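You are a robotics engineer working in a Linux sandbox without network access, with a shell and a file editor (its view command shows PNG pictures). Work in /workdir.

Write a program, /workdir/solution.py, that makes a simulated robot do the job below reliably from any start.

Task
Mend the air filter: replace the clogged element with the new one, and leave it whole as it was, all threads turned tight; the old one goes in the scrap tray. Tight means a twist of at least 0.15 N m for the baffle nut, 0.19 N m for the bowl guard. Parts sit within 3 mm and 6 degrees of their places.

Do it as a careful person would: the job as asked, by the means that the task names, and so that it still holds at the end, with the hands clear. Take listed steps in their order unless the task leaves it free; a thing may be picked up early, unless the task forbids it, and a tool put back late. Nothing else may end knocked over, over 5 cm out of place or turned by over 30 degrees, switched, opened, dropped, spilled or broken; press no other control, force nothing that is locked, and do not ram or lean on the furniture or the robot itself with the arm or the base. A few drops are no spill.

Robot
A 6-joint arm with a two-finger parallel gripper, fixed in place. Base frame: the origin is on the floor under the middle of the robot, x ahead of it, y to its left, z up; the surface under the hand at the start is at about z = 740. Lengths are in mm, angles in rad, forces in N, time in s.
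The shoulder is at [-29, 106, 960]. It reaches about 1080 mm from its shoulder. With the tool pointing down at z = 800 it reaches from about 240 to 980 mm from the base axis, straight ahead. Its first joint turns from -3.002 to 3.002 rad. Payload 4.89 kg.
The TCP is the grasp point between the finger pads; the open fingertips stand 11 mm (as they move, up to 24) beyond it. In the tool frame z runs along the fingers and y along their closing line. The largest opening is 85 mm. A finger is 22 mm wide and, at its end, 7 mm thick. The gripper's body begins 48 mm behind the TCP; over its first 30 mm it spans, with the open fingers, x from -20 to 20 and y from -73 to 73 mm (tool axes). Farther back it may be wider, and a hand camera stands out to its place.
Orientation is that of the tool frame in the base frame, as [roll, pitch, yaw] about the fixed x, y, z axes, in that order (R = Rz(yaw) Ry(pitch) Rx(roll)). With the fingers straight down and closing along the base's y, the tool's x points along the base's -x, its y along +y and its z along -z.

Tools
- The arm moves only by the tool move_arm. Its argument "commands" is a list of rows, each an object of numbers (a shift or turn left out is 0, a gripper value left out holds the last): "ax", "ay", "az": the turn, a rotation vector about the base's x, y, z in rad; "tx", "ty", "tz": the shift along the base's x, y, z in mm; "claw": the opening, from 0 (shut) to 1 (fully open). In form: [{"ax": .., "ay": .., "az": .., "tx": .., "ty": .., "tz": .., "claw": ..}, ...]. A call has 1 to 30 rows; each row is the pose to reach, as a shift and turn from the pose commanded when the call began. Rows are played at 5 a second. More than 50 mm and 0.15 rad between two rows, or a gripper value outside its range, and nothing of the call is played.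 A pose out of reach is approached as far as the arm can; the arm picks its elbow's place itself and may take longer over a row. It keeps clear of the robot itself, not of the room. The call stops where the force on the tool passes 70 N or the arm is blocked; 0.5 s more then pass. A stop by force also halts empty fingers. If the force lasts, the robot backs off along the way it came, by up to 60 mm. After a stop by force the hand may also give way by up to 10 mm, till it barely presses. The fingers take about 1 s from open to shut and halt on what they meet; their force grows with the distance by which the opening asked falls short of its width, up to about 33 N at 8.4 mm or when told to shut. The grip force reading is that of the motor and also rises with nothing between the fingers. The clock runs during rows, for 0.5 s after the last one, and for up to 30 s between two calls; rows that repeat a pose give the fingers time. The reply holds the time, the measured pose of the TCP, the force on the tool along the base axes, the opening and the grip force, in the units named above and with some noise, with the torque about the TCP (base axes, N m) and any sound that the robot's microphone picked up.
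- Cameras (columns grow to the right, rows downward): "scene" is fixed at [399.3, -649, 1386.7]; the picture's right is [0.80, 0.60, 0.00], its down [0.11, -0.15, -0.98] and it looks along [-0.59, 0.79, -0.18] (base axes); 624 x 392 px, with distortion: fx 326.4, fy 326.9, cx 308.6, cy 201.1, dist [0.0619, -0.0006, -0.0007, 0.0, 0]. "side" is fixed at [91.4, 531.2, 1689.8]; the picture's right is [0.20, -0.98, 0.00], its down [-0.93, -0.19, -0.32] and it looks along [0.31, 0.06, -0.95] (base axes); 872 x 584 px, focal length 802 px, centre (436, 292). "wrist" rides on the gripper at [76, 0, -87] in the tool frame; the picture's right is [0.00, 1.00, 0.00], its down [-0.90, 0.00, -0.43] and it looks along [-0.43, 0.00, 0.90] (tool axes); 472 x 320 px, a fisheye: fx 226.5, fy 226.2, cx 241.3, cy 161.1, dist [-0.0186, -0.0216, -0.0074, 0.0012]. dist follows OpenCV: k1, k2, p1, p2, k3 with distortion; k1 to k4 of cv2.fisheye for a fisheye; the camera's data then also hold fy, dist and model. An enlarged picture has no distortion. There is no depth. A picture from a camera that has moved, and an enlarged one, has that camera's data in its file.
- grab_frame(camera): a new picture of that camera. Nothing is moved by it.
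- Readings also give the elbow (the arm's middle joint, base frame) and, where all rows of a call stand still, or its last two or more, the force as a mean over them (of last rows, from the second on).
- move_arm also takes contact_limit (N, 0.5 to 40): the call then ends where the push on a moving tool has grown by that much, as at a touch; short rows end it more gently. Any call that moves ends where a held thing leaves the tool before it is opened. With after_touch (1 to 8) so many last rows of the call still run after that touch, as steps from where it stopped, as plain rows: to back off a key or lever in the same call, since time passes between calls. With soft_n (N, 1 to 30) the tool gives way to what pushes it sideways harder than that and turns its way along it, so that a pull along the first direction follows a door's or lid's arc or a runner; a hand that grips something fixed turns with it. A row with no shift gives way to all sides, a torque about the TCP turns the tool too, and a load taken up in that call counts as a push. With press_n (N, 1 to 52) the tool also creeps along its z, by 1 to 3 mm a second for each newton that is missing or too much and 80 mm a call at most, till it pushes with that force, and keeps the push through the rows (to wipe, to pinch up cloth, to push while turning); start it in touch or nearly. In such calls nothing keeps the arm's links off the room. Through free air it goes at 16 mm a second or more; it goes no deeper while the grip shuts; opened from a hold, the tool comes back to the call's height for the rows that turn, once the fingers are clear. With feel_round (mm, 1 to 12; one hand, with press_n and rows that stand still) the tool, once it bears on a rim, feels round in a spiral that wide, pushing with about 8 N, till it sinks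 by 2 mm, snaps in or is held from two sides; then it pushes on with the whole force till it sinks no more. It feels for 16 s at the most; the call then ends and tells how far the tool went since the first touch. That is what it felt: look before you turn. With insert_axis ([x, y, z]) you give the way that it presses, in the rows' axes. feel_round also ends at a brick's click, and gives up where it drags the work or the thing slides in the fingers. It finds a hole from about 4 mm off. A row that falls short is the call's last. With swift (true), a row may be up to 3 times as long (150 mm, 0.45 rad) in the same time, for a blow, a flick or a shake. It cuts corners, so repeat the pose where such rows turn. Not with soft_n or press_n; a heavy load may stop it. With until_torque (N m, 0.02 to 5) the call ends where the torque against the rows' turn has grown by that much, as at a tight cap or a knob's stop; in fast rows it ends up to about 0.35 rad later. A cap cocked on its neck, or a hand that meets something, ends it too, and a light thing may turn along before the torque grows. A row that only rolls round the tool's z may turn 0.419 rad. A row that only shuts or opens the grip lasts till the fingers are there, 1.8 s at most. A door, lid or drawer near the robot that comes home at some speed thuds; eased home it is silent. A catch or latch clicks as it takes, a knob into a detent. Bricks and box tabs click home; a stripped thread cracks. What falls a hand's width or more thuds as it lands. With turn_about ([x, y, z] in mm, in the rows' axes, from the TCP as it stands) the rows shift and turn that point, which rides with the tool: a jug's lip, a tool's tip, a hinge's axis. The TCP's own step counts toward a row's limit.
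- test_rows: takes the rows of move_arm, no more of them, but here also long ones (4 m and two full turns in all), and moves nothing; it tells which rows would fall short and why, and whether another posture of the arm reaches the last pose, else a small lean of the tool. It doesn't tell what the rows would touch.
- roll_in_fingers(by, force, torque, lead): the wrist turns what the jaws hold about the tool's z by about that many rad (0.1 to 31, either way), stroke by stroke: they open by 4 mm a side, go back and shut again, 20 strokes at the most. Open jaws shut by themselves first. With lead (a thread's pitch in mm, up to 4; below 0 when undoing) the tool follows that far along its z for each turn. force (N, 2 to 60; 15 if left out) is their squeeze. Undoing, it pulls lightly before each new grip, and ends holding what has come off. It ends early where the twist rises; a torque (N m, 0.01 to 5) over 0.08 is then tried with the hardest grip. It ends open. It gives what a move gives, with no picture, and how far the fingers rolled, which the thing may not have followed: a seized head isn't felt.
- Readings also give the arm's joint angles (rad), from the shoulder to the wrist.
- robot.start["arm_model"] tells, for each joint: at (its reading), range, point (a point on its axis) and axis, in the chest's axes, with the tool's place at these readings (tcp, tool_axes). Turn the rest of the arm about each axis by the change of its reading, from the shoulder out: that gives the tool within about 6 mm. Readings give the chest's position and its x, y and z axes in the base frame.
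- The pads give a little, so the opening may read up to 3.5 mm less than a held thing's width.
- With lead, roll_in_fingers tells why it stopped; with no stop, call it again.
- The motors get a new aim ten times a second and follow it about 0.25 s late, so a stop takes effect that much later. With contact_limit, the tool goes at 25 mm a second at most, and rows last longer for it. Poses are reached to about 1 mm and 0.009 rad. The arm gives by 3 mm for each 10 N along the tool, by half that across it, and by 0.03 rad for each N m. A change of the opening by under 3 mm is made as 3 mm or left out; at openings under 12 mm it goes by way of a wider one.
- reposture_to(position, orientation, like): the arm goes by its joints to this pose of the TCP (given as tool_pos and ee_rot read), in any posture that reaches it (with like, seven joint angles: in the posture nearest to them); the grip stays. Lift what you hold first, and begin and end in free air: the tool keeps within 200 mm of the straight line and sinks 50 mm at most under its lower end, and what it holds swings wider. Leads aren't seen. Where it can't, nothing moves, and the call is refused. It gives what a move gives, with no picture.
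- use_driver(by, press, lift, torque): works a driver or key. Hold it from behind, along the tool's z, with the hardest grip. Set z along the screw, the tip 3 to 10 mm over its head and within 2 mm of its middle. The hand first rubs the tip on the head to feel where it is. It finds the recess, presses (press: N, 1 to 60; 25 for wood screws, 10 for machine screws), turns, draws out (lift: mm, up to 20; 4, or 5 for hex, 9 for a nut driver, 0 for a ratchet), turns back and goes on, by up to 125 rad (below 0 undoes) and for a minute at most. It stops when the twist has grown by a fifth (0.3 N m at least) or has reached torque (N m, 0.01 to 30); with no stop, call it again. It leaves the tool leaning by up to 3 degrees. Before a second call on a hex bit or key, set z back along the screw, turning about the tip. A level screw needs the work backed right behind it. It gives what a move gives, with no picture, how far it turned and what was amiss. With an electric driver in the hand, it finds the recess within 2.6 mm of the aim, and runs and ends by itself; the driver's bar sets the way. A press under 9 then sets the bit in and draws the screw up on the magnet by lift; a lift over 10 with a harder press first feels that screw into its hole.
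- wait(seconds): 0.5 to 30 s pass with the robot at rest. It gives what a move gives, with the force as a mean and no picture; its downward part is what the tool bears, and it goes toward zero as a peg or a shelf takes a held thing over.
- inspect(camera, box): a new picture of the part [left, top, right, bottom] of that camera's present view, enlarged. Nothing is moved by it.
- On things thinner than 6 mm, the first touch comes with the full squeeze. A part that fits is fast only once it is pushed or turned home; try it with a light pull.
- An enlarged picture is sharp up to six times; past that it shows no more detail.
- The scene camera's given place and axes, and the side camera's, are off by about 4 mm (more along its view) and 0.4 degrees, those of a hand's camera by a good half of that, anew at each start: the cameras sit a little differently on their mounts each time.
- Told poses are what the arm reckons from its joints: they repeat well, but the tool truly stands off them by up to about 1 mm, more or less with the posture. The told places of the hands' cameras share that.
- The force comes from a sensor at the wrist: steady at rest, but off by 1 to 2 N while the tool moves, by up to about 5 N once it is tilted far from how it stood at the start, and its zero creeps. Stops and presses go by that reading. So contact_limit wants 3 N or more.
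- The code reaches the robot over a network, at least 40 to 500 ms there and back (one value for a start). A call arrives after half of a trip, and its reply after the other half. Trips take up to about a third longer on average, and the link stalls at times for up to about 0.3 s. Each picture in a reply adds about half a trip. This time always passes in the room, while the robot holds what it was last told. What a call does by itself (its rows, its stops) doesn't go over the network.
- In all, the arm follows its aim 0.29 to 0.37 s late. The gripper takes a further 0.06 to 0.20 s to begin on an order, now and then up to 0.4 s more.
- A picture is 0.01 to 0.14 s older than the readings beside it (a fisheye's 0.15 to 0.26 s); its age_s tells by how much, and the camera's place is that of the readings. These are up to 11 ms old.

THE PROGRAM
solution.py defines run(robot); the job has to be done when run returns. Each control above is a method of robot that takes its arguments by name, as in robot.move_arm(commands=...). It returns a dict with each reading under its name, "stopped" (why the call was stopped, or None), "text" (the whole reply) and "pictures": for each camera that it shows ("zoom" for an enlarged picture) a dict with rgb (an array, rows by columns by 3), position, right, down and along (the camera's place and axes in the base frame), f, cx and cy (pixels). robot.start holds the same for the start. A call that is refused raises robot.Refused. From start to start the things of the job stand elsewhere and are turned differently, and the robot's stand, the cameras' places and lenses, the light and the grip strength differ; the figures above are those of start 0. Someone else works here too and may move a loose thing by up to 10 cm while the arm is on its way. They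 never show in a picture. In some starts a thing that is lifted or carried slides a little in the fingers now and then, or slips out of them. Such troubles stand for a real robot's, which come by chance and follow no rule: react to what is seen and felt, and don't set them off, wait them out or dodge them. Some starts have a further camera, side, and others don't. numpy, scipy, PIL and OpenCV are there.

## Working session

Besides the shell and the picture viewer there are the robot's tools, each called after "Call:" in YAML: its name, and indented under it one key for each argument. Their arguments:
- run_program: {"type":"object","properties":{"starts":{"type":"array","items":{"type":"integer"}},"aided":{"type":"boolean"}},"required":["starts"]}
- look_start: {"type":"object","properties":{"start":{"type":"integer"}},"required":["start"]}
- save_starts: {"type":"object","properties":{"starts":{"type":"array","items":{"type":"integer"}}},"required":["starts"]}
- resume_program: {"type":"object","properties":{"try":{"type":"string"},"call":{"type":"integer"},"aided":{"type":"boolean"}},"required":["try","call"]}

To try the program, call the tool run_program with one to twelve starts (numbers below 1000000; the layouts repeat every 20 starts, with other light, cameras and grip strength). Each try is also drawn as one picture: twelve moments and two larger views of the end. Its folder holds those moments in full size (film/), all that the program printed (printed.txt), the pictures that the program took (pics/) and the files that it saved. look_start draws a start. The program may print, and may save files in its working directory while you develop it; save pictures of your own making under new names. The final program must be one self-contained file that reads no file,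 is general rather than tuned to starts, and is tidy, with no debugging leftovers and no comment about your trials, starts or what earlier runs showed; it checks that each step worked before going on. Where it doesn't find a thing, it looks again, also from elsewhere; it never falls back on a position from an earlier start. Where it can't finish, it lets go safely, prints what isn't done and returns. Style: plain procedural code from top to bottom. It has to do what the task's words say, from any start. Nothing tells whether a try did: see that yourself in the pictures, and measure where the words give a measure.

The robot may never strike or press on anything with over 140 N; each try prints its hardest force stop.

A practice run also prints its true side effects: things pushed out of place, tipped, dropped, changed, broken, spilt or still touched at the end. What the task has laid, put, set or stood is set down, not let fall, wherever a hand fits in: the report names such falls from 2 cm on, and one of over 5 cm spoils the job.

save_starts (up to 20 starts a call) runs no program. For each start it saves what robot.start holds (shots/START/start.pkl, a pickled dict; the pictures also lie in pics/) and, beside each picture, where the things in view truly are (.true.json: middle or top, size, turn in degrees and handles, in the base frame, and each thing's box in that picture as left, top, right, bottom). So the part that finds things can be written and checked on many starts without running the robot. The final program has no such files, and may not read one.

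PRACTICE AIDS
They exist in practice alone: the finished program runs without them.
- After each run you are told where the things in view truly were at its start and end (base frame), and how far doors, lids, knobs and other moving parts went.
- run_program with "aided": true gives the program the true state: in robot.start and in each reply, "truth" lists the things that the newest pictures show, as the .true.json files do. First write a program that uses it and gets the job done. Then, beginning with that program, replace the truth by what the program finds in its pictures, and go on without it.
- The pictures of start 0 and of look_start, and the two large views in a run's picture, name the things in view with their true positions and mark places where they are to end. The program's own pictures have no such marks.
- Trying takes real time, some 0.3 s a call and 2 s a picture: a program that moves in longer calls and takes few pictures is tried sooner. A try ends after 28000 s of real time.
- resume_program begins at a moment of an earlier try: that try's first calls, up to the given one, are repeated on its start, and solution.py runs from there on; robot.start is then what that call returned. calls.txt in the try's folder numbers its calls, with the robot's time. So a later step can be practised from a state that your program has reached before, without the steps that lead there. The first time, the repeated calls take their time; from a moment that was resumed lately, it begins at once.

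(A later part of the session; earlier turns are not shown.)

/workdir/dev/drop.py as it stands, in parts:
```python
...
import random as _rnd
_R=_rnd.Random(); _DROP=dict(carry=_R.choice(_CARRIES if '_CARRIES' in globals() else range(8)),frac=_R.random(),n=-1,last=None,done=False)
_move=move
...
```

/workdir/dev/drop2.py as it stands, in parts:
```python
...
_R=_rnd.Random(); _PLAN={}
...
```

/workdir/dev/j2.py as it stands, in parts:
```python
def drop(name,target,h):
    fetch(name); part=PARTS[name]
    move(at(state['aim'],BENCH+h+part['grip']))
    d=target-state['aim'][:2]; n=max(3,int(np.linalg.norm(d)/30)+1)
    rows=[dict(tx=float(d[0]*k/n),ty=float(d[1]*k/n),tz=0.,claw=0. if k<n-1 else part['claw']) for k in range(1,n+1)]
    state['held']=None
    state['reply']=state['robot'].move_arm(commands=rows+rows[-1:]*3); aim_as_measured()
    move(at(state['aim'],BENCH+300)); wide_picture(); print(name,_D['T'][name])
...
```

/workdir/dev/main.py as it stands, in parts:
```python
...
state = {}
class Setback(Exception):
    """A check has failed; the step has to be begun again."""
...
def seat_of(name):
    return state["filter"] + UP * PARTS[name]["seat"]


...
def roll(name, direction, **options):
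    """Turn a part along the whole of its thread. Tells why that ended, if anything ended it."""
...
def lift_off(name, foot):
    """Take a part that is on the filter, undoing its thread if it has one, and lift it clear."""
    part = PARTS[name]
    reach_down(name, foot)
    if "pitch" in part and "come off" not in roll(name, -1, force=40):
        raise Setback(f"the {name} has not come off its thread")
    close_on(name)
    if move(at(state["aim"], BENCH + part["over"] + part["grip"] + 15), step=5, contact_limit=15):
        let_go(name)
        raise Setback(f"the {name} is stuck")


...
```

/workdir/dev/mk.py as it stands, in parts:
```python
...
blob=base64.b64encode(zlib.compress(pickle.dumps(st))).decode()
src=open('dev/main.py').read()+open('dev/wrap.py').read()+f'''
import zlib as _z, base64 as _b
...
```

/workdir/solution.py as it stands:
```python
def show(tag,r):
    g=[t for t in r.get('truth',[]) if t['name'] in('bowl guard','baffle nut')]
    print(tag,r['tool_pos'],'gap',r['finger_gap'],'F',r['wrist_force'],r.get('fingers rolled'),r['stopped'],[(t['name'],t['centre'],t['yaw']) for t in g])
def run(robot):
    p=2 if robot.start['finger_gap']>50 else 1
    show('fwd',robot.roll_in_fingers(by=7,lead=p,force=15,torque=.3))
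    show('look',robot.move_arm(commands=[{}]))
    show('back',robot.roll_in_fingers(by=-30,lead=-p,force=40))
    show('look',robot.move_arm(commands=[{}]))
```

Call:
resume_program:
  try: "024_start161"
  call: 170
  aided: true

```text
start 161: the program ran to its end; ended at 716 s after 4 calls; force stops 0; side effects: filter baffle is still touched; picture: runs/028_start161/film.png
truly, at the start (base frame, mm): swirl ring middle [357.0, 730.0, 788.0], turned -90.0 degrees; new element middle [428.0, 658.0, 757.0], turned -64.0 degrees; filter bowl middle [357.0, 730.0, 822.0], turned -90.0 degrees; bowl guard middle [357.0, 730.0, 817.0], turned -90.0 degrees; clogged element middle [357.0, 730.0, 809.0], turned -90.0 degrees; filter scrap top [284.0, 591.0, 744.0], turned -115.0 degrees; scrap tray middle [284.0, 591.0, 755.0], turned -115.0 degrees
truly, at the end (base frame, mm): swirl ring middle [357.0, 730.0, 788.0], turned -90.0 degrees; new element middle [357.0, 729.0, 809.0], turned -3.0 degrees; filter bowl middle [180.0, 662.0, 778.0], turned -83.0 degrees; baffle nut middle [357.0, 730.0, 845.0], turned 51.0 degrees; bowl guard middle [256.0, 732.0, 779.0], turned -82.0 degrees; clogged element middle [286.0, 590.0, 761.0], turned -89.0 degrees; filter scrap top [284.0, 591.0, 744.0], turned -115.0 degrees; scrap tray middle [284.0, 591.0, 755.0], turned -115.0 degrees; air filter leaflet middle [617.0, 742.0, 873.0], turned -105.0 degrees; solenoid coil middle [377.0, 1013.0, 754.0], turned -90.0 degrees; solenoid coil middle [452.0, 1013.0, 754.0], turned -90.0 degrees; solenoid coil middle [492.0, 1103.0, 754.0], turned -90.0 degrees; silencer middle [582.0, 1108.0, 769.0], turned -90.0 degrees
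fwd [357.8, 730.2, 860.9] gap 34.7 F [0.0, -1.0, 0.8] 6.999 None [('baffle nut', [357.0, 730.0, 839.0], -123.0), ('bowl guard', [256.0, 732.0, 779.0], -82.0)]
look [357.8, 730.2, 860.9] gap 34.7 F [0.3, -0.7, 0.5] None None [('baffle nut', [357.0, 730.0, 839.0], -123.0), ('bowl guard', [256.0, 732.0, 779.0], -82.0)]
back [357.1, 730.4, 867.4] gap 22.3 F [0.8, -0.5, 0.0] -9.425 it has come off its thread and is still held [('baffle nut', [357.0, 730.0, 845.0], 51.0), ('bowl guard', [256.0, 732.0, 779.0], -82.0)]
look [357.1, 730.4, 867.3] gap 22.3 F [0.7, -0.8, -0.1] None None [('baffle nut', [357.0, 730.0, 845.0], 51.0), ('bowl guard', [256.0, 732.0, 779.0], -82.0)]
```

```bash
cd /workdir; python3 - <<'E'
s=open('dev/main.py').read()
def rep(a,b):
    global s
    assert s.count(a)==1,(s.count(a),a)
    s=s.replace(a,b)
rep('''    if "pitch" in part and "come off" not in roll(name, -1, force=40):
        raise Setback(f"the {name} has not come off its thread")
''','''    if "pitch" in part:
        if foot[2] > seat_of(name)[2] + part["travel"] - 2:  # At the very start of its thread it may jam.
            state["reply"] = state["robot"].roll_in_fingers(by=7, lead=part["pitch"], torque=part["twist"])
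        if "come off" not in roll(name, -1, force=40):
            raise Setback(f"the {name} has not come off its thread")
''')
open('dev/main.py','w').write(s)
s=open('dev/drop.py').read()
s=s.replace("_DROP=dict(carry=_R.choice(_CARRIES if '_CARRIES' in globals() else range(8)),frac=_R.random(),n=-1,last=None,done=False)","_DROP=dict(carry=_R.choice(range(8)),frac=_R.uniform(.25,1),n=-1,last=None,done=False)")
open('dev/drop.py','w').write(s)
E
sed -i 's/^_P=.*/_P={True:.15,False:.05}/' dev/drop2.py; sed 's/_move\b/_move2/g' dev/drop2.py > /tmp/d2.py
cat dev/main.py dev/wrap.py dev/drop.py /tmp/d2.py > solution.py; python3 -c "import ast;ast.parse(open('solution.py').read())"
```

```text
(no output)
```

Call:
run_program:
  starts: [172,173,174,175,176,177,178,179,180,181,182,183]
  aided: true

```text
start 172: the program ran to its end; ended at 1173 s after 339 calls; force stops 0; side effects: none; picture: runs/029_start172/film.png
truly, at the start (base frame, mm): swirl ring middle [357.0, 780.0, 788.0], turned -90.0 degrees; new element middle [229.0, 840.0, 757.0], turned 115.0 degrees; filter bowl middle [357.0, 780.0, 822.0], turned -90.0 degrees; bowl guard middle [357.0, 780.0, 817.0], turned -90.0 degrees; clogged element middle [357.0, 780.0, 809.0], turned -90.0 degrees; filter scrap top [325.0, 604.0, 744.0], turned -95.0 degrees; blue cloth middle [483.0, 209.0, 762.0], its own corners [[404.0, 268.0, 756.0], [462.0, 205.0, 741.0], [422.0, 150.0, 760.0], [570.0, 273.0, 741.0]], 26% lying open; sealant stick middle [455.0, -5.0, 774.0], turned -82.0 degrees; oil bottle middle [530.0, -40.0, 787.0], turned -82.0 degrees; seal jar middle [375.0, -40.0, 768.0], turned -82.0 degrees; grease tin middle [285.0, -40.0, 761.0], turned -82.0 degrees
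truly, at the end (base frame, mm): swirl ring middle [357.0, 780.0, 788.0], turned -90.0 degrees; new element middle [357.0, 780.0, 809.0], turned 105.0 degrees; filter bowl middle [357.0, 780.0, 822.0], turned -90.0 degrees; baffle nut middle [357.0, 780.0, 834.0], turned 118.0 degrees; bowl guard middle [357.0, 780.0, 817.0], turned -74.0 degrees; clogged element middle [325.0, 604.0, 761.0], turned -92.0 degrees; filter scrap top [325.0, 604.0, 744.0], turned -95.0 degrees; scrap tray middle [325.0, 604.0, 755.0], turned -95.0 degrees; air filter leaflet middle [606.0, 784.0, 873.0], turned -84.0 degrees; solenoid coil middle [377.0, 1063.0, 754.0], turned -90.0 degrees; solenoid coil middle [452.0, 1063.0, 754.0], turned -90.0 degrees; solenoid coil middle [492.0, 1153.0, 754.0], turned -90.0 degrees
DROP baffle nut carry 5 frac 0.34 at [255. 709. 883.]
screw on the baffle nut: the baffle nut has slipped out of the fingers
The filter is mended.

start 173: the program ran to its end; ended at 904 s after 207 calls; force stops 0; side effects: none; picture: runs/029_start173/film.png
truly, at the start (base frame, mm): swirl ring middle [357.0, 680.0, 788.0], turned -90.0 degrees; new element middle [225.0, 788.0, 757.0], turned -85.0 degrees; filter bowl middle [357.0, 680.0, 822.0], turned -90.0 degrees; bowl guard middle [357.0, 680.0, 817.0], turned -90.0 degrees; clogged element middle [357.0, 680.0, 809.0], turned -90.0 degrees; filter scrap top [310.0, 543.0, 744.0], turned -90.0 degrees
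truly, at the end (base frame, mm): swirl ring middle [357.0, 680.0, 788.0], turned -90.0 degrees; new element middle [357.0, 680.0, 809.0], turned -92.0 degrees; filter bowl middle [357.0, 680.0, 822.0], turned -90.0 degrees; baffle nut middle [357.0, 680.0, 834.0], turned -107.0 degrees; bowl guard middle [357.0, 680.0, 817.0], turned -47.0 degrees; clogged element middle [310.0, 544.0, 761.0], turned -92.0 degrees; filter scrap top [310.0, 543.0, 744.0], turned -90.0 degrees; scrap tray middle [310.0, 543.0, 755.0], turned -90.0 degrees; air filter leaflet middle [576.0, 712.0, 873.0], turned -90.0 degrees; solenoid coil middle [377.0, 963.0, 754.0], turned -90.0 degrees; solenoid coil middle [452.0, 963.0, 754.0], turned -90.0 degrees; solenoid coil middle [492.0, 1053.0, 754.0], turned -90.0 degrees
DROP bowl guard carry 7 frac 0.34 at [289. 681. 947.]
screw on the bowl guard: the bowl guard has slipped out of the fingers
The filter is mended.

start 174: the program ran to its end; ended at 866 s after 189 calls; force stops 0; side effects: none; picture: runs/029_start174/film.png
truly, at the start (base frame, mm): new element middle [252.0, 755.0, 757.0], turned -133.0 degrees; filter bowl middle [357.0, 780.0, 822.0], turned -90.0 degrees; bowl guard middle [357.0, 780.0, 817.0], turned -90.0 degrees; clogged element middle [357.0, 780.0, 809.0], turned -90.0 degrees; filter scrap top [342.0, 633.0, 744.0], turned -74.0 degrees; blue cloth middle [483.0, 209.0, 762.0], its own corners [[404.0, 268.0, 756.0], [462.0, 205.0, 741.0], [422.0, 150.0, 760.0], [570.0, 273.0, 741.0]], 26% lying open; sealant stick middle [455.0, -5.0, 774.0], turned -82.0 degrees
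truly, at the end (base frame, mm): swirl ring middle [357.0, 780.0, 788.0], turned -90.0 degrees; new element middle [357.0, 779.0, 809.0], turned -139.0 degrees; filter bowl middle [357.0, 780.0, 822.0], turned -92.0 degrees; baffle nut middle [357.0, 780.0, 834.0], turned -91.0 degrees; bowl guard middle [357.0, 780.0, 817.0], turned -89.0 degrees; clogged element middle [344.0, 633.0, 761.0], turned -91.0 degrees; filter scrap top [342.0, 633.0, 744.0], turned -74.0 degrees; scrap tray middle [342.0, 633.0, 755.0], turned -74.0 degrees; air filter leaflet middle [580.0, 771.0, 873.0], turned -86.0 degrees; solenoid coil middle [377.0, 1063.0, 754.0], turned -90.0 degrees; solenoid coil middle [452.0, 1063.0, 754.0], turned -90.0 degrees; solenoid coil middle [492.0, 1153.0, 754.0], turned -90.0 degrees
DROP filter bowl carry 6 frac 0.97 at [353. 780. 921.]
put on the bowl: the filter bowl has slipped out of the fingers
The filter is mended.

start 175: the program ran to its end; ended at 650 s after 187 calls; force stops 0; side effects: none; picture: runs/029_start175/film.png
truly, at the start (base frame, mm): swirl ring middle [580.0, -557.0, 788.0], turned -180.0 degrees; new element middle [719.0, -538.0, 757.0], turned -174.0 degrees; filter bowl middle [580.0, -557.0, 822.0], turned 180.0 degrees; bowl guard middle [580.0, -557.0, 817.0], turned 180.0 degrees; clogged element middle [580.0, -557.0, 809.0], turned -180.0 degrees; filter scrap top [419.0, -457.0, 744.0], turned -168.0 degrees; scrap tray middle [419.0, -457.0, 755.0], turned -168.0 degrees
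truly, at the end (base frame, mm): swirl ring middle [580.0, -557.0, 788.0], turned -180.0 degrees; new element middle [719.0, -538.0, 757.0], turned -174.0 degrees; filter bowl middle [515.0, -657.0, 778.0], turned 171.0 degrees; baffle nut middle [430.0, -527.0, 752.0], turned -62.0 degrees; bowl guard middle [581.0, -456.0, 779.0], turned -172.0 degrees; clogged element middle [580.0, -557.0, 809.0], turned -180.0 degrees; filter scrap top [419.0, -457.0, 744.0], turned -168.0 degrees; scrap tray middle [419.0, -457.0, 755.0], turned -168.0 degrees; air filter leaflet middle [568.0, -832.0, 873.0], turned -169.0 degrees
DROP baffle nut carry 2 frac 0.95 at [ 465. -575.  883.]
take off the baffle nut: the baffle nut has slipped out of the fingers
take off the baffle nut: the baffle nut has slipped out of the fingers
take off the baffle nut: the fingers met something on their way to the baffle nut
take off the baffle nut: the fingers have missed the baffle nut
take off the baffle nut: the fingers have missed the baffle nut
Not done: take off the baffle nut; scrap the clogged element; put on the new element; screw on the baffle nut; put on the bowl; screw on the bowl guard

start 176: the program ran to its end; ended at 1027 s after 263 calls; force stops 0; side effects: none; picture: runs/029_start176/film.png
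truly, at the start (base frame, mm): new element middle [198.0, 635.0, 757.0], turned -155.0 degrees; filter bowl middle [357.0, 580.0, 822.0], turned -90.0 degrees; bowl guard middle [357.0, 580.0, 817.0], turned -90.0 degrees; clogged element middle [357.0, 580.0, 809.0], turned -90.0 degrees; filter scrap top [363.0, 395.0, 744.0], turned -94.0 degrees
truly, at the end (base frame, mm): swirl ring middle [357.0, 580.0, 788.0], turned -90.0 degrees; new element middle [357.0, 580.0, 809.0], turned -168.0 degrees; filter bowl middle [357.0, 580.0, 822.0], turned -88.0 degrees; baffle nut middle [357.0, 580.0, 834.0], turned -111.0 degrees; bowl guard middle [357.0, 580.0, 817.0], turned -128.0 degrees; clogged element middle [363.0, 394.0, 761.0], turned -105.0 degrees; filter scrap top [363.0, 394.0, 744.0], turned -93.0 degrees; scrap tray middle [363.0, 394.0, 755.0], turned -93.0 degrees; air filter leaflet middle [653.0, 552.0, 873.0], turned -87.0 degrees; solenoid coil middle [377.0, 863.0, 754.0], turned -90.0 degrees; solenoid coil middle [452.0, 863.0, 754.0], turned -90.0 degrees; solenoid coil middle [492.0, 953.0, 754.0], turned -90.0 degrees
DROP bowl guard carry 0 frac 0.41 at [316. 576. 947.]
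take off the bowl guard: the bowl guard has slipped out of the fingers
DROP new element over the filter going down foot at 106
put on the new element: the new element has slipped out of the fingers
DROP filter bowl over the bench going up foot at 16
put on the bowl: the filter bowl has slipped out of the fingers
The filter is mended.

start 177: the program ran to its end; ended at 1283 s after 443 calls; force stops 0; side effects: none; picture: runs/029_start177/film.png
truly, at the start (base frame, mm): new element middle [383.0, 896.0, 757.0], turned -153.0 degrees; filter bowl middle [407.0, 730.0, 822.0], turned -90.0 degrees; bowl guard middle [407.0, 730.0, 817.0], turned -90.0 degrees; clogged element middle [407.0, 730.0, 809.0], turned -90.0 degrees; filter scrap top [292.0, 651.0, 744.0], turned -100.0 degrees; blue cloth middle [533.0, 159.0, 762.0], its own corners [[454.0, 218.0, 756.0], [512.0, 155.0, 741.0], [472.0, 100.0, 760.0], [620.0, 223.0, 741.0]], 26% lying open; scrap tray middle [292.0, 651.0, 755.0], turned -100.0 degrees
truly, at the end (base frame, mm): swirl ring middle [407.0, 730.0, 788.0], turned -90.0 degrees; new element middle [407.0, 730.0, 809.0], turned 30.0 degrees; filter bowl middle [407.0, 730.0, 822.0], turned -90.0 degrees; baffle nut middle [407.0, 730.0, 834.0], turned -108.0 degrees; bowl guard middle [407.0, 730.0, 817.0], turned -86.0 degrees; clogged element middle [289.0, 648.0, 761.0], turned -90.0 degrees; filter scrap top [291.0, 648.0, 744.0], turned -100.0 degrees; scrap tray middle [291.0, 648.0, 755.0], turned -100.0 degrees; air filter leaflet middle [621.0, 763.0, 873.0], turned -94.0 degrees; solenoid coil middle [427.0, 1013.0, 754.0], turned -90.0 degrees; solenoid coil middle [502.0, 1013.0, 754.0],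 turned -90.0 degrees; solenoid coil middle [542.0, 1103.0, 754.0], turned -90.0 degrees
DROP new element carry 5 frac 0.95 at [395. 729. 887.]
put on the new element: the new element has slipped out of the fingers
put on the new element: the fingers met something on their way to the new element
put on the new element: the fingers met something on their way to the new element
DROP baffle nut over the filter going down foot at 110
screw on the baffle nut: the baffle nut has slipped out of the fingers
The filter is mended.

start 178: the program ran to its end; ended at 703 s after 261 calls; force stops 0; side effects: none; picture: runs/029_start178/film.png
truly, at the start (base frame, mm): new element middle [215.0, 796.0, 757.0], turned -164.0 degrees; filter bowl middle [357.0, 780.0, 822.0], turned -90.0 degrees; bowl guard middle [357.0, 780.0, 817.0], turned -90.0 degrees; clogged element middle [357.0, 780.0, 809.0], turned -90.0 degrees; filter scrap top [361.0, 616.0, 744.0], turned -90.0 degrees; scrap tray middle [361.0, 616.0, 755.0], turned -90.0 degrees
truly, at the end (base frame, mm): swirl ring middle [357.0, 780.0, 788.0], turned -90.0 degrees; new element middle [275.0, 933.0, 752.0], turned 179.0 degrees; filter bowl middle [235.0, 627.0, 778.0], turned -85.0 degrees; baffle nut middle [477.0, 684.0, 748.0], turned -99.0 degrees; bowl guard middle [259.0, 723.0, 779.0], turned -84.0 degrees; clogged element middle [362.0, 616.0, 761.0], turned -85.0 degrees; filter scrap top [361.0, 616.0, 744.0], turned -90.0 degrees; solenoid coil middle [377.0, 1063.0, 754.0], turned -90.0 degrees; solenoid coil middle [452.0, 1063.0, 754.0], turned -90.0 degrees; scrap tray middle [361.0, 616.0, 755.0], turned -90.0 degrees; solenoid coil middle [492.0,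 1153.0, 754.0], turned -90.0 degrees; air filter leaflet middle [653.0, 768.0, 873.0], turned -100.0 degrees; silencer middle [582.0, 1158.0, 769.0], turned -90.0 degrees; red valve middle [492.0, 1248.0, 773.0], turned -90.0 degrees
DROP clogged element over the filter going up foot at 89
scrap the clogged element: the clogged element has slipped out of the fingers
DROP new element carry 5 frac 0.36 at [266. 791. 887.]
put on the new element: the new element has slipped out of the fingers
put on the new element: row 1 steps farther than a row can; nothing moved
put on the new element: row 1 steps farther than a row can; nothing moved
put on the new element: row 1 steps farther than a row can; nothing moved
put on the new element: row 1 steps farther than a row can; nothing moved
Not done: put on the new element; screw on the baffle nut; put on the bowl; screw on the bowl guard

start 179: the program ran to its end; ended at 1241 s after 398 calls; force stops 0; side effects: none; picture: runs/029_start179/film.png
truly, at the start (base frame, mm): swirl ring middle [357.0, 730.0, 788.0], turned -90.0 degrees; new element middle [366.0, 602.0, 757.0], turned 56.0 degrees; filter bowl middle [357.0, 730.0, 822.0], turned -90.0 degrees; bowl guard middle [357.0, 730.0, 817.0], turned -90.0 degrees; clogged element middle [357.0, 730.0, 809.0], turned -90.0 degrees; filter scrap top [234.0, 616.0, 744.0], turned -96.0 degrees; scrap tray middle [234.0, 616.0, 755.0], turned -96.0 degrees
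truly, at the end (base frame, mm): swirl ring middle [357.0, 730.0, 788.0], turned -90.0 degrees; new element middle [357.0, 730.0, 809.0], turned 60.0 degrees; filter bowl middle [357.0, 731.0, 822.0], turned -89.0 degrees; baffle nut middle [357.0, 730.0, 834.0], turned 50.0 degrees; bowl guard middle [357.0, 730.0, 817.0], turned -85.0 degrees; clogged element middle [235.0, 616.0, 761.0], turned -84.0 degrees; filter scrap top [234.0, 616.0, 744.0], turned -96.0 degrees; scrap tray middle [234.0, 616.0, 755.0], turned -96.0 degrees; air filter leaflet middle [631.0, 768.0, 873.0], turned -75.0 degrees; solenoid coil middle [377.0, 1013.0, 754.0], turned -90.0 degrees; solenoid coil middle [452.0, 1013.0, 754.0], turned -90.0 degrees; solenoid coil middle [492.0, 1103.0, 754.0], turned -90.0 degrees
DROP baffle nut carry 2 frac 0.45 at [400. 671. 882.]
take off the baffle nut: the baffle nut has slipped out of the fingers
take off the baffle nut: the fingers have missed the baffle nut
take off the baffle nut: the fingers have missed the baffle nut
take off the baffle nut: the fingers have missed the baffle nut
The filter is mended.

start 180: the program ran to its end; ended at 406 s after 144 calls; force stops 0; side effects: none; picture: runs/029_start180/film.png
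truly, at the start (base frame, mm): swirl ring middle [357.0, 680.0, 788.0], turned -90.0 degrees; new element middle [506.0, 685.0, 757.0], turned 58.0 degrees; filter bowl middle [357.0, 680.0, 822.0], turned -90.0 degrees; bowl guard middle [357.0, 680.0, 817.0], turned -90.0 degrees; clogged element middle [357.0, 680.0, 809.0], turned -90.0 degrees; filter scrap top [370.0, 546.0, 744.0], turned -105.0 degrees
truly, at the end (base frame, mm): swirl ring middle [357.0, 680.0, 788.0], turned -90.0 degrees; new element middle [506.0, 685.0, 757.0], turned 58.0 degrees; filter bowl middle [344.0, 519.0, 773.0], turned -164.0 degrees; baffle nut middle [357.0, 680.0, 834.0], turned -90.0 degrees; bowl guard middle [255.0, 693.0, 779.0], turned -81.0 degrees; clogged element middle [357.0, 680.0, 809.0], turned -90.0 degrees; filter scrap top [370.0, 546.0, 744.0], turned -105.0 degrees; air filter leaflet middle [652.0, 685.0, 873.0], turned -86.0 degrees; scrap tray middle [370.0, 546.0, 755.0], turned -105.0 degrees
DROP filter bowl carry 1 frac 0.60 at [291. 628. 921.]
take off the bowl: the filter bowl has slipped out of the fingers
take off the bowl: the filter bowl was not found
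take off the bowl: the filter bowl was not found
take off the bowl: the filter bowl was not found
take off the bowl: the filter bowl was not found
Not done: take off the bowl; take off the baffle nut; scrap the clogged element; put on the new element; screw on the baffle nut; put on the bowl; screw on the bowl guard

start 181: the program ran to its end; ended at 1107 s after 293 calls; force stops 0; side effects: none; picture: runs/029_start181/film.png
truly, at the start (base frame, mm): new element middle [428.0, 658.0, 757.0], turned -64.0 degrees; filter bowl middle [357.0, 730.0, 822.0], turned -90.0 degrees; bowl guard middle [357.0, 730.0, 817.0], turned -90.0 degrees; clogged element middle [357.0, 730.0, 809.0], turned -90.0 degrees; filter scrap top [284.0, 591.0, 744.0], turned -115.0 degrees; blue cloth middle [483.0, 159.0, 762.0], its own corners [[404.0, 218.0, 756.0], [462.0, 155.0, 741.0], [422.0, 100.0, 760.0], [570.0, 223.0, 741.0]], 26% lying open
truly, at the end (base frame, mm): swirl ring middle [357.0, 730.0, 788.0], turned -90.0 degrees; new element middle [357.0, 729.0, 809.0], turned -10.0 degrees; filter bowl middle [357.0, 730.0, 822.0], turned 137.0 degrees; baffle nut middle [357.0, 730.0, 834.0], turned 159.0 degrees; bowl guard middle [357.0, 730.0, 817.0], turned -100.0 degrees; clogged element middle [285.0, 590.0, 761.0], turned -88.0 degrees; filter scrap top [284.0, 590.0, 744.0], turned -115.0 degrees; scrap tray middle [284.0, 590.0, 755.0], turned -115.0 degrees; air filter leaflet middle [617.0, 742.0, 873.0], turned -105.0 degrees; solenoid coil middle [377.0, 1013.0, 754.0], turned -90.0 degrees; solenoid coil middle [452.0, 1013.0, 754.0], turned -90.0 degrees; solenoid coil middle [492.0, 1103.0, 754.0], turned -90.0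 degrees
DROP filter bowl carry 1 frac 0.38 at [293. 711. 921.]
take off the bowl: the filter bowl has slipped out of the fingers
DROP clogged element over the filter going up foot at 80
scrap the clogged element: the clogged element has slipped out of the fingers
DROP new element over the filter going down foot at 88
put on the new element: the new element has slipped out of the fingers
The filter is mended.

start 182: the program ran to its end; ended at 1024 s after 265 calls; force stops 0; side effects: none; picture: runs/029_start182/film.png
truly, at the start (base frame, mm): new element middle [274.0, 762.0, 757.0], turned -89.0 degrees; filter bowl middle [357.0, 780.0, 822.0], turned -90.0 degrees; bowl guard middle [357.0, 780.0, 817.0], turned -90.0 degrees; clogged element middle [357.0, 780.0, 809.0], turned -90.0 degrees; filter scrap top [297.0, 653.0, 744.0], turned -115.0 degrees; scrap tray middle [297.0, 653.0, 755.0], turned -115.0 degrees; blue cloth middle [483.0, 209.0, 762.0], its own corners [[404.0, 268.0, 756.0], [462.0, 205.0, 741.0], [422.0, 150.0, 760.0], [570.0, 273.0, 741.0]], 26% lying open
truly, at the end (base frame, mm): swirl ring middle [357.0, 780.0, 788.0], turned -90.0 degrees; new element middle [357.0, 780.0, 809.0], turned -27.0 degrees; filter bowl middle [357.0, 781.0, 822.0], turned -90.0 degrees; baffle nut middle [357.0, 780.0, 834.0], turned -105.0 degrees; bowl guard middle [357.0, 780.0, 817.0], turned -85.0 degrees; clogged element middle [296.0, 653.0, 761.0], turned -88.0 degrees; filter scrap top [297.0, 653.0, 744.0], turned -115.0 degrees; scrap tray middle [297.0, 653.0, 755.0], turned -115.0 degrees; air filter leaflet middle [646.0, 823.0, 873.0], turned -77.0 degrees; solenoid coil middle [377.0, 1063.0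, 754.0], turned -90.0 degrees; solenoid coil middle [452.0, 1063.0, 754.0], turned -90.0 degrees; solenoid coil middle [492.0, 1153.0, 754.0], turned -90.0 degrees
DROP new element carry 4 frac 0.75 at [335. 776. 887.]
put on the new element: the new element has slipped out of the fingers
DROP new element over the filter going down foot at 76
put on the new element: the new element has slipped out of the fingers
The filter is mended.

start 183: the program ran to its end; ended at 1016 s after 227 calls; force stops 0; side effects: none; picture: runs/029_start183/film.png
truly, at the start (base frame, mm): new element middle [781.0, -400.0, 757.0], turned -106.0 degrees; filter bowl middle [630.0, -407.0, 822.0], turned 180.0 degrees; bowl guard middle [630.0, -407.0, 817.0], turned 180.0 degrees; clogged element middle [630.0, -407.0, 809.0], turned -180.0 degrees; filter scrap top [459.0, -414.0, 744.0], turned 162.0 degrees; scrap tray middle [459.0, -414.0, 755.0], turned 162.0 degrees
truly, at the end (base frame, mm): swirl ring middle [630.0, -407.0, 788.0], turned 180.0 degrees; new element middle [631.0, -407.0, 809.0], turned -112.0 degrees; filter bowl middle [630.0, -407.0, 822.0], turned -180.0 degrees; baffle nut middle [630.0, -407.0, 834.0], turned 152.0 degrees; bowl guard middle [630.0, -407.0, 817.0], turned -176.0 degrees; clogged element middle [458.0, -414.0, 761.0], turned 157.0 degrees; filter scrap top [459.0, -414.0, 744.0], turned 162.0 degrees; scrap tray middle [459.0, -414.0, 755.0], turned 162.0 degrees; air filter leaflet middle [640.0, -673.0, 873.0], turned -174.0 degrees; solenoid coil middle [913.0, -427.0, 754.0], turned -180.0 degrees; solenoid coil middle [913.0, -502.0, 754.0], turned -180.0 degrees; solenoid coil middle [1003.0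, -542.0, 754.0], turned -180.0 degrees
DROP filter bowl over the filter going up foot at 74
take off the bowl: the filter bowl has slipped out of the fingers
DROP clogged element over the filter going up foot at 107
scrap the clogged element: the clogged element has slipped out of the fingers
DROP baffle nut over the filter going down foot at 101
screw on the baffle nut: the baffle nut has slipped out of the fingers
The filter is mended.
```

```bash
cd /workdir; grep -B22 -A6 -m1 "row 1 steps" runs/029_start178/log.txt | cut -c1-420; echo; grep -A200 "DROP" runs/029_start179/log.txt | grep -E "FALLEN|PRINT|STOP|close_on|take_fallen|TRUTH|let_go" | cut -c1-260 | head -70
```

```text
 543.1 #126 move move<move<move {'n': 20, 'miss': [0.4, -0.5, 0.2]} [357.5, 779.6, 886.2] [3.138, 0.004, -2.829] F [-0.7, -0.5, 0.3] Tz 0.01 gap 8.1  
 543.1    SEE032 measure<on_filter<put_on new element NO [348.1 778.8 802.6] d [-9.  -1.3  6.6] m [0.27 0.28 0.68] err [  73.1 -154.2   67.6]
 546.5 #128 move move<move<move {'n': 12, 'miss': [-0.3, -0.7, -0.4]} [335.4, 723.3, 1039.6] [3.138, 0.007, -1.931] F [-0.2, -0.9, -0.2] Tz 0.02 gap 8.1  
 546.5    WIDE033 #129 look_round<put_on<run
 549.0 #130 move move<move<move {'n': 3, 'miss': [0.3, -0.0, -0.4]} [336.0, 724.0, 1039.6] [3.138, 0.007, -1.931] F [0.0, -0.7, 0.1] Tz 0.02 gap 8.1  
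 549.0    WIDE034 #131 search<stand_up<fetch
 549.0    SEE035 measure<spot_part<search new element NO [277.7 930.4 740. ] d [-1.3  3.5  0. ] m [0.81 0.01 0.49] err [ 2.7 -2.5  5. ]
 549.0    SEE036 measure<spot_part<search new element NO [228.6 626.4 740. ] d [3.6 2.4 0. ] m [0.01 0.58 0.66] err [ -46.4 -306.6    5. ]
 549.0    SEE037 measure<spot_part<search new element NO [340.1 806.5 740. ] d [ 4.1 -0.5  0. ] m [0.39 0.18 0.09] err [  65.1 -126.5    5. ]
 549.0    FALLEN038 search<stand_up<fetch new element [279. 927. 740.] [0.45, 0.86, 0.45, 0.86]  (array([275.8, 932.8, 752.5]), array([-0.02, -1.  ,  0.  ])) truth ([275.0, 933.0, 752.0], 90)
 549.0    FALLEN039 search<stand_up<fetch new element [225. 624. 740.] [0.45, 0.4, 0.45, 0.4]  None truth ([275.0, 933.0, 752.0], 90)
 549.0    FALLEN040 search<stand_up<fetch new element [336. 807. 740.] [0.49, 0.38, 0.49, 0.38]  None truth ([275.0, 933.0, 752.0], 90)
 555.5 #138 move move<move<move {'n': 15, 'miss': [16.7, -61.2, 47.4]} [292.5, 871.6, 922.4] [3.136, 0.002, -2.806] F [0.1, -0.9, -0.1] Tz 0.02 gap 8.1 {'out of reach, approached as far as the arm can': 'row 10 (row 10: joint 3 at its end (1 is at the shoulder); short by 16.0 mm and 0.07 rad)'} 
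 556.6 #139 move move<move<move {'contact_limit': 10, 'n': 20, 'miss': [15.3, -59.5, 56.3]} [291.1, 873.3, 918.8] [3.135, 0.003, -2.805] F [-0.4, -0.5, 0.5] Tz 0.02 gap 8.1 {'out of reach, approached as far as the arm can': 'row 2 (row 2: joint 3 at its end (1 is at the shoulder); short by 6.0 mm and 0.0 rad)'} 
 556.6    WIDE041 #140 search<stand_up<fetch
 556.6    SEE042 measure<spot_part<search new element NO [270.8 933.8 740. ] d [-2.2  3.8  0. ] m [0.6  0.03 0.26] err [-4.2  0.8  5. ]
 556.6    SEE043 measure<spot_part<search new element NO [339.  754.5 740. ] d [9.  4.5 0. ] m [0.41 0.12 0.36] err [  64.  -178.5    5. ]
 556.6    SEE044 measure<spot_part<search new element NO [391.1 869.4 740. ] d [ -1.9 -12.6   0. ] m [0.36 0.32 0.05] err [116.1 -63.6   5. ]
 556.6    FALLEN045 search<stand_up<fetch new element [276. 933. 752.] [0.31, 0.81, 0.31, 0.81]  (array([275.5, 932.8, 752.5]), array([0.02, 1.  , 0.  ])) truth ([275.0, 933.0, 752.0], 90)
 560.2 #145 move set_claw<take_fallen<turn_over {'n': 1, 'claw': np.float64(0.4117647058823529)} [291.1, 873.1, 918.8] [3.141, 0.009, -2.805] F [-0.1, -0.4, 0.4] Tz 0.02 gap 34.8  
 561.4 #146 move move<move<move {'n': 15, 'miss': [14.2, -57.0, 75.7]} [289.7, 875.8, 911.7] [3.14, 0.009, -2.714] F [-0.3, -0.4, 0.1] Tz 0.02 gap 34.8 {'out of reach, approached as far as the arm can': 'row 2 (row 2: joint 3 at its end (1 is at the shoulder); short by 9.0 mm and 0.087 rad)'} 
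 563.7 #147 move move<move<move {'contact_limit': 4, 'n': 30, 'miss': [4.8, -25.0, 56.8]} [287.0, 880.9, 891.5] [3.138, 0.003, -2.705] F [-0.5, -0.4, 0.4] Tz 0.02 gap 34.8 {'out of reach, approached as far as the arm can': 'row 8 (row 8: joint 3 at its end (1 is at the shoulder); short by 4.0 mm and 0.0 rad)'} 
 563.7 PRINT put on the new element: row 1 steps farther than a row can; nothing moved
 565.0 #148 move set_claw<free_the_hand<run {'n': 1, 'claw': 0.5094117647058823} [287.0, 880.9, 891.7] [3.138, 0.005, -2.714] F [-0.4, -0.6, 0.2] Tz 0.01 gap 42.9  
 565.9 #149 move move<move<move {'n': 4, 'miss': [-0.1, -1.9, -29.2]} [286.9, 879.0, 900.8] [3.138, 0.005, -2.714] F [-0.2, -0.2, 0.0] Tz 0.0 gap 42.9 {'out of reach, approached as far as the arm can': 'row 1 (row 1: joint 3 at its end (1 is at the shoulder); short by 10.0 mm and 0.0 rad)'} 
 568.6 #150 move move<move<move {'n': 10, 'miss': [0.0, -0.1, 0.6]} [357.1, 780.0, 886.6] [-3.141, -0.004, -1.93] F [0.3, -0.5, 0.1] Tz 0.0 gap 42.9  
 568.6    SEE046 measure<on_filter<put_on new element NO [354.6 771.  803.5] d [-2.4 -9.1  7.5] m [0.4  0.21 0.73] err [  79.6 -162.    68.5]
 571.9 #152 move move<move<move {'n': 11, 'miss': [-0.2, -0.1, -0.2]} [356.9, 780.0, 885.8] [3.14, -0.002, -1.033] F [0.3, -0.1, 0.2] Tz 0.01 gap 42.9  
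 571.9    SEE047 measure<on_filter<put_on new element NO [362.7 772.6 802.2] d [ 5.6 -7.5  6.2] m [0.53 0.24 0.66] err [  87.7 -160.4   67.2]

 452.9 PRINT DROP baffle nut carry 2 frac 0.45 at [400. 671. 882.]
 456.4 PRINT take off the baffle nut: the baffle nut has slipped out of the fingers
 478.9    FALLEN029 search<stand_up<take_off baffle nut [408. 654. 740.] [0.39, 0.4, 0.75, 0.75] [0.3  0.55] (array([405.9, 654. , 753.8]), array([-0.83, -0.5 , -0.22])) truth ([406.0, 654.0, 752.0], 102)
 478.9    FALLEN030 search<stand_up<take_off baffle nut [456. 825. 740.] [0.45, 0.5, 0.5, 0.38] [0.08 0.43] None truth ([406.0, 654.0, 752.0], 102)
 478.9    FALLEN031 search<stand_up<take_off baffle nut [357. 870. 740.] [0.51, 0.4, 0.47, 0.42] [0.05 0.5 ] None truth ([406.0, 654.0, 752.0], 102)
 487.3    FALLEN036 search<stand_up<take_off baffle nut [406. 654. 754.] [0.42, 0.42, 0.66, 0.57] [0.23 0.43] (array([406.1, 653.2, 753.8]), array([-0.83, -0.52, -0.22])) truth ([406.0, 654.0, 752.0], 102)
 502.4 #105 move set_claw<close_on<pick_up {'n': 1, 'claw': 0} [462.1, 688.8, 803.7] [-3.14, -0.005, -2.094] F [-0.8, -0.3, 0.7] Tz 0.01 gap 39.2  
 510.9 #109 move move<move<move {'contact_limit': 4, 'n': 30, 'miss': [0.4, -0.2, 41.8]} [486.5, 674.8, 803.8] [-3.138, -0.004, -2.131] F [0.0, -0.8, 0.5] Tz 0.02 gap 39.2  STOP stopped in row 10: the force on the tool changed by as much as was ask
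 512.7 #110 move set_claw<let_go<lower_and_let_go {'n': 1, 'claw': 0.75} [486.5, 674.8, 803.8] [-3.138, -0.004, -2.131] F [0.1, -0.5, 0.7] Tz 0.03 gap 64.0  
 527.3 #120 move set_claw<close_on<pick_up {'n': 1, 'claw': 0} [365.2, 601.4, 774.5] [-3.141, 0.0, -2.038] F [-0.6, -0.8, 0.1] Tz 0.02 gap 24.8  
 535.6 #124 move move<move<move {'contact_limit': 4, 'n': 20, 'miss': [-0.2, 0.0, 22.8]} [359.8, 579.1, 774.8] [3.141, 0.0, -2.047] F [-0.4, -0.4, 0.4] Tz 0.04 gap 24.8  STOP stopped in row 10: the force on the tool changed by as much as was ask
 537.0 #125 move set_claw<let_go<lower_and_let_go {'n': 1, 'claw': 0.55} [359.7, 579.1, 774.8] [3.141, 0.0, -2.047] F [-0.3, -0.5, 0.0] Tz 0.04 gap 46.4  
 541.2    FALLEN045 search<stand_up<take_off baffle nut [408. 654. 740.] [0.39, 0.38, 0.75, 0.75] [0.32 0.53] (array([405.7, 653.8, 753.8]), array([-0.83, -0.5 , -0.22])) truth ([406.0, 654.0, 752.0], 102)
 541.2    FALLEN046 search<stand_up<take_off baffle nut [486. 804. 740.] [0.3, 0.3, 0.37, 0.25] [0.19 0.17] None truth ([406.0, 654.0, 752.0], 102)
 541.2    FALLEN047 search<stand_up<take_off baffle nut [501. 831. 740.] [0.32, 0.32, 0.36, 0.38] [0.22 0.1 ] None truth ([406.0, 654.0, 752.0], 102)
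 549.2    FALLEN052 search<stand_up<take_off baffle nut [406. 654. 754.] [0.41, 0.41, 0.65, 0.65] [0.16 0.48] (array([405.9, 653.4, 753.8]), array([-0.83, -0.52, -0.22])) truth ([406.0, 654.0, 752.0], 102)
 553.6 #141 move set_claw<take_fallen<turn_over {'n': 1, 'claw': np.float64(0.42661853518980325)} [405.8, 653.0, 863.6] [-3.14, 0.004, -1.028] F [-0.5, -0.4, 0.5] Tz 0.01 gap 36.4  
 563.5 #144 move set_claw<close_on<take_fallen {'n': 1, 'claw': 0} [406.6, 653.6, 766.2] [3.141, 0.004, -0.62] F [-0.7, -0.7, 1.5] Tz 0.0 gap 16.0  
 563.5 PRINT take off the baffle nut: the fingers have missed the baffle nut
 565.3      TRUTH moved baffle nut [407.0, 650.0, 753.0] tilt 101
 587.4    FALLEN061 search<stand_up<take_off baffle nut [408. 648. 740.] [0.4, 0.43, 0.77, 0.77] [0.28 0.52] (array([406.5, 649.4, 753.8]), array([-0.57, -0.79, -0.22])) truth ([407.0, 650.0, 752.0], 102)
 587.4    FALLEN062 search<stand_up<take_off baffle nut [486. 816. 740.] [0.45, 0.43, 0.43, 0.45] [0.22 0.25] None truth ([407.0, 650.0, 752.0], 102)
 587.4    FALLEN063 search<stand_up<take_off baffle nut [327. 882. 740.] [0.47, 0.41, 0.45, 0.32] [0.24 0.31] None truth ([407.0, 650.0, 752.0], 102)
 596.3    FALLEN068 search<stand_up<take_off baffle nut [406. 649. 754.] [0.32, 0.43, 0.62, 0.62] [0.15 0.44] (array([406.8, 649.5, 753.8]), array([-0.55, -0.8 , -0.22])) truth ([407.0, 650.0, 752.0], 102)
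 600.2 #169 move set_claw<take_fallen<turn_over {'n': 1, 'claw': np.float64(0.3058823529411765)} [406.5, 649.5, 864.3] [3.138, 0.007, -0.626] F [-0.5, -0.2, 0.0] Tz 0.02 gap 24.4  
 609.0 #172 move set_claw<close_on<take_fallen {'n': 1, 'claw': 0} [406.5, 649.8, 767.3] [3.138, 0.007, -0.609] F [-0.5, -0.5, 2.3] Tz 0.01 gap 16.0  
 609.0 PRINT take off the baffle nut: the fingers have missed the baffle nut
 610.2      TRUTH moved baffle nut [405.0, 648.0, 752.0] tilt 102
 632.6    FALLEN077 search<stand_up<take_off baffle nut [408. 648. 740.] [0.41, 0.44, 0.77, 0.77] [0.31 0.49] (array([404.5, 646.6, 753.8]), array([-0.55, -0.8 , -0.22])) truth ([405.0, 647.0, 752.0], 102)
 632.6    FALLEN078 search<stand_up<take_off baffle nut [483. 813. 740.] [0.44, 0.42, 0.42, 0.41] [0.28 0.24] None truth ([405.0, 647.0, 752.0], 102)
 632.6    FALLEN079 search<stand_up<take_off baffle nut [327. 882. 740.] [0.45, 0.42, 0.45, 0.33] [0.07 0.5 ] None truth ([405.0, 647.0, 752.0], 102)
 642.2    FALLEN084 search<stand_up<take_off baffle nut [405. 647. 754.] [0.32, 0.41, 0.62, 0.62] [0.21 0.42] (array([405.3, 646.8, 753.8]), array([-0.55, -0.8 , -0.22])) truth ([405.0, 647.0, 752.0], 102)
 646.2 #197 move set_claw<take_fallen<turn_over {'n': 1, 'claw': np.float64(0.3058823529411765)} [404.5, 646.4, 863.7] [3.14, 0.003, -0.609] F [-0.3, -0.5, 0.1] Tz 0.02 gap 24.4  
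 655.2 #200 move set_claw<close_on<take_fallen {'n': 1, 'claw': 0} [405.5, 646.7, 766.6] [-3.141, 0.003, -0.6] F [-0.2, -0.1, 0.6] Tz 0.01 gap 16.0  
 655.2 PRINT take off the baffle nut: the fingers have missed the baffle nut
 679.0    FALLEN093 search<stand_up<take_off baffle nut [405. 645. 740.] [0.41, 0.43, 0.77, 0.77] [0.32 0.47] (array([403.1, 644.2, 753.8]), array([-0.54, -0.81, -0.22])) truth ([403.0, 645.0, 752.0], 102)
 679.0    FALLEN094 search<stand_up<take_off baffle nut [486. 816. 740.] [0.44, 0.44, 0.44, 0.44] [0.17 0.31] None truth ([403.0, 645.0, 752.0], 102)
 679.0    FALLEN095 search<stand_up<take_off baffle nut [324. 879. 740.] [0.46, 0.42, 0.47, 0.34] [0.2  0.35] None truth ([403.0, 645.0, 752.0], 102)
 688.1    FALLEN100 search<stand_up<take_off baffle nut [403. 644. 754.] [0.31, 0.44, 0.61, 0.61] [0.21 0.42] (array([403.6, 644.2, 753.8]), array([-0.54, -0.81, -0.22])) truth ([403.0, 645.0, 752.0], 102)
 703.9 #232 move set_claw<close_on<pick_up {'n': 1, 'claw': 0} [359.8, 579.1, 774.2] [3.138, 0.007, -2.045] F [-0.6, -0.2, 0.3] Tz 0.02 gap 24.8  
 712.1 #236 move move<move<move {'contact_limit': 4, 'n': 21, 'miss': [0.1, 0.4, 22.4]} [360.0, 570.4, 774.4] [3.138, 0.007, -2.054] F [-0.6, -0.2, 0.3] Tz 0.02 gap 24.8  STOP stopped in row 10: the force on the tool changed by as much as was ask
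 713.5 #237 move set_claw<let_go<lower_and_let_go {'n': 1, 'claw': 0.55} [360.0, 570.4, 774.4] [3.138, 0.007, -2.054] F [-0.7, -0.2, 0.0] Tz 0.02 gap 46.4  
 717.8    FALLEN107 search<stand_up<take_off baffle nut [405. 645. 740.] [0.4, 0.44, 0.77, 0.77] [0.31 0.49] (array([403.1, 644.4, 753.8]), array([-0.55, -0.8 , -0.22])) truth ([403.0, 645.0, 752.0], 102)
 717.8    FALLEN108 search<stand_up<take_off baffle nut [483. 801. 740.] [0.3, 0.31, 0.37, 0.24] [0.18 0.17] None truth ([403.0, 645.0, 752.0], 102)
 717.8    FALLEN109 search<stand_up<take_off baffle nut [501. 828. 740.] [0.33, 0.31, 0.35, 0.38] [0.28 0.06] None truth ([403.0, 645.0, 752.0], 102)
 727.0    FALLEN114 search<stand_up<take_off baffle nut [403. 644. 754.] [0.3, 0.44, 0.63, 0.63] [0.19 0.45] (array([403.5, 644.4, 753.8]), array([-0.54, -0.81, -0.22])) truth ([403.0, 645.0, 752.0], 102)
 731.2 #253 move set_claw<take_fallen<turn_over {'n': 1, 'claw': np.float64(0.47058823529411764)} [403.4, 644.9, 863.7] [-3.14, -0.004, -0.609] F [-0.4, -0.6, 0.1] Tz 0.02 gap 40.4  
 743.3 #256 move set_claw<close_on<take_fallen {'n': 1, 'claw': 0} [404.4, 644.4, 766.0] [-3.14, -0.007, -2.161] F [-0.4, -0.3, 0.6] Tz 0.02 gap 27.6  
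 763.7 #261 move move<move<move {'contact_limit': 4, 'n': 23, 'miss': [0.0, -0.0, 13.9]} [465.0, 555.0, 765.9] [-3.14, -0.003, -0.304] F [0.0, -0.3, 0.5] Tz 0.03 gap 27.6  STOP stopped in row 17: the force on the tool changed by as much as was ask
 765.1 #262 move set_claw<let_go<lower_and_let_go {'n': 1, 'claw': 0.55} [465.0, 554.9, 765.9] [-3.14, -0.002, -0.304] F [0.1, -0.3, 0.3] Tz 0.03 gap 46.4  
```

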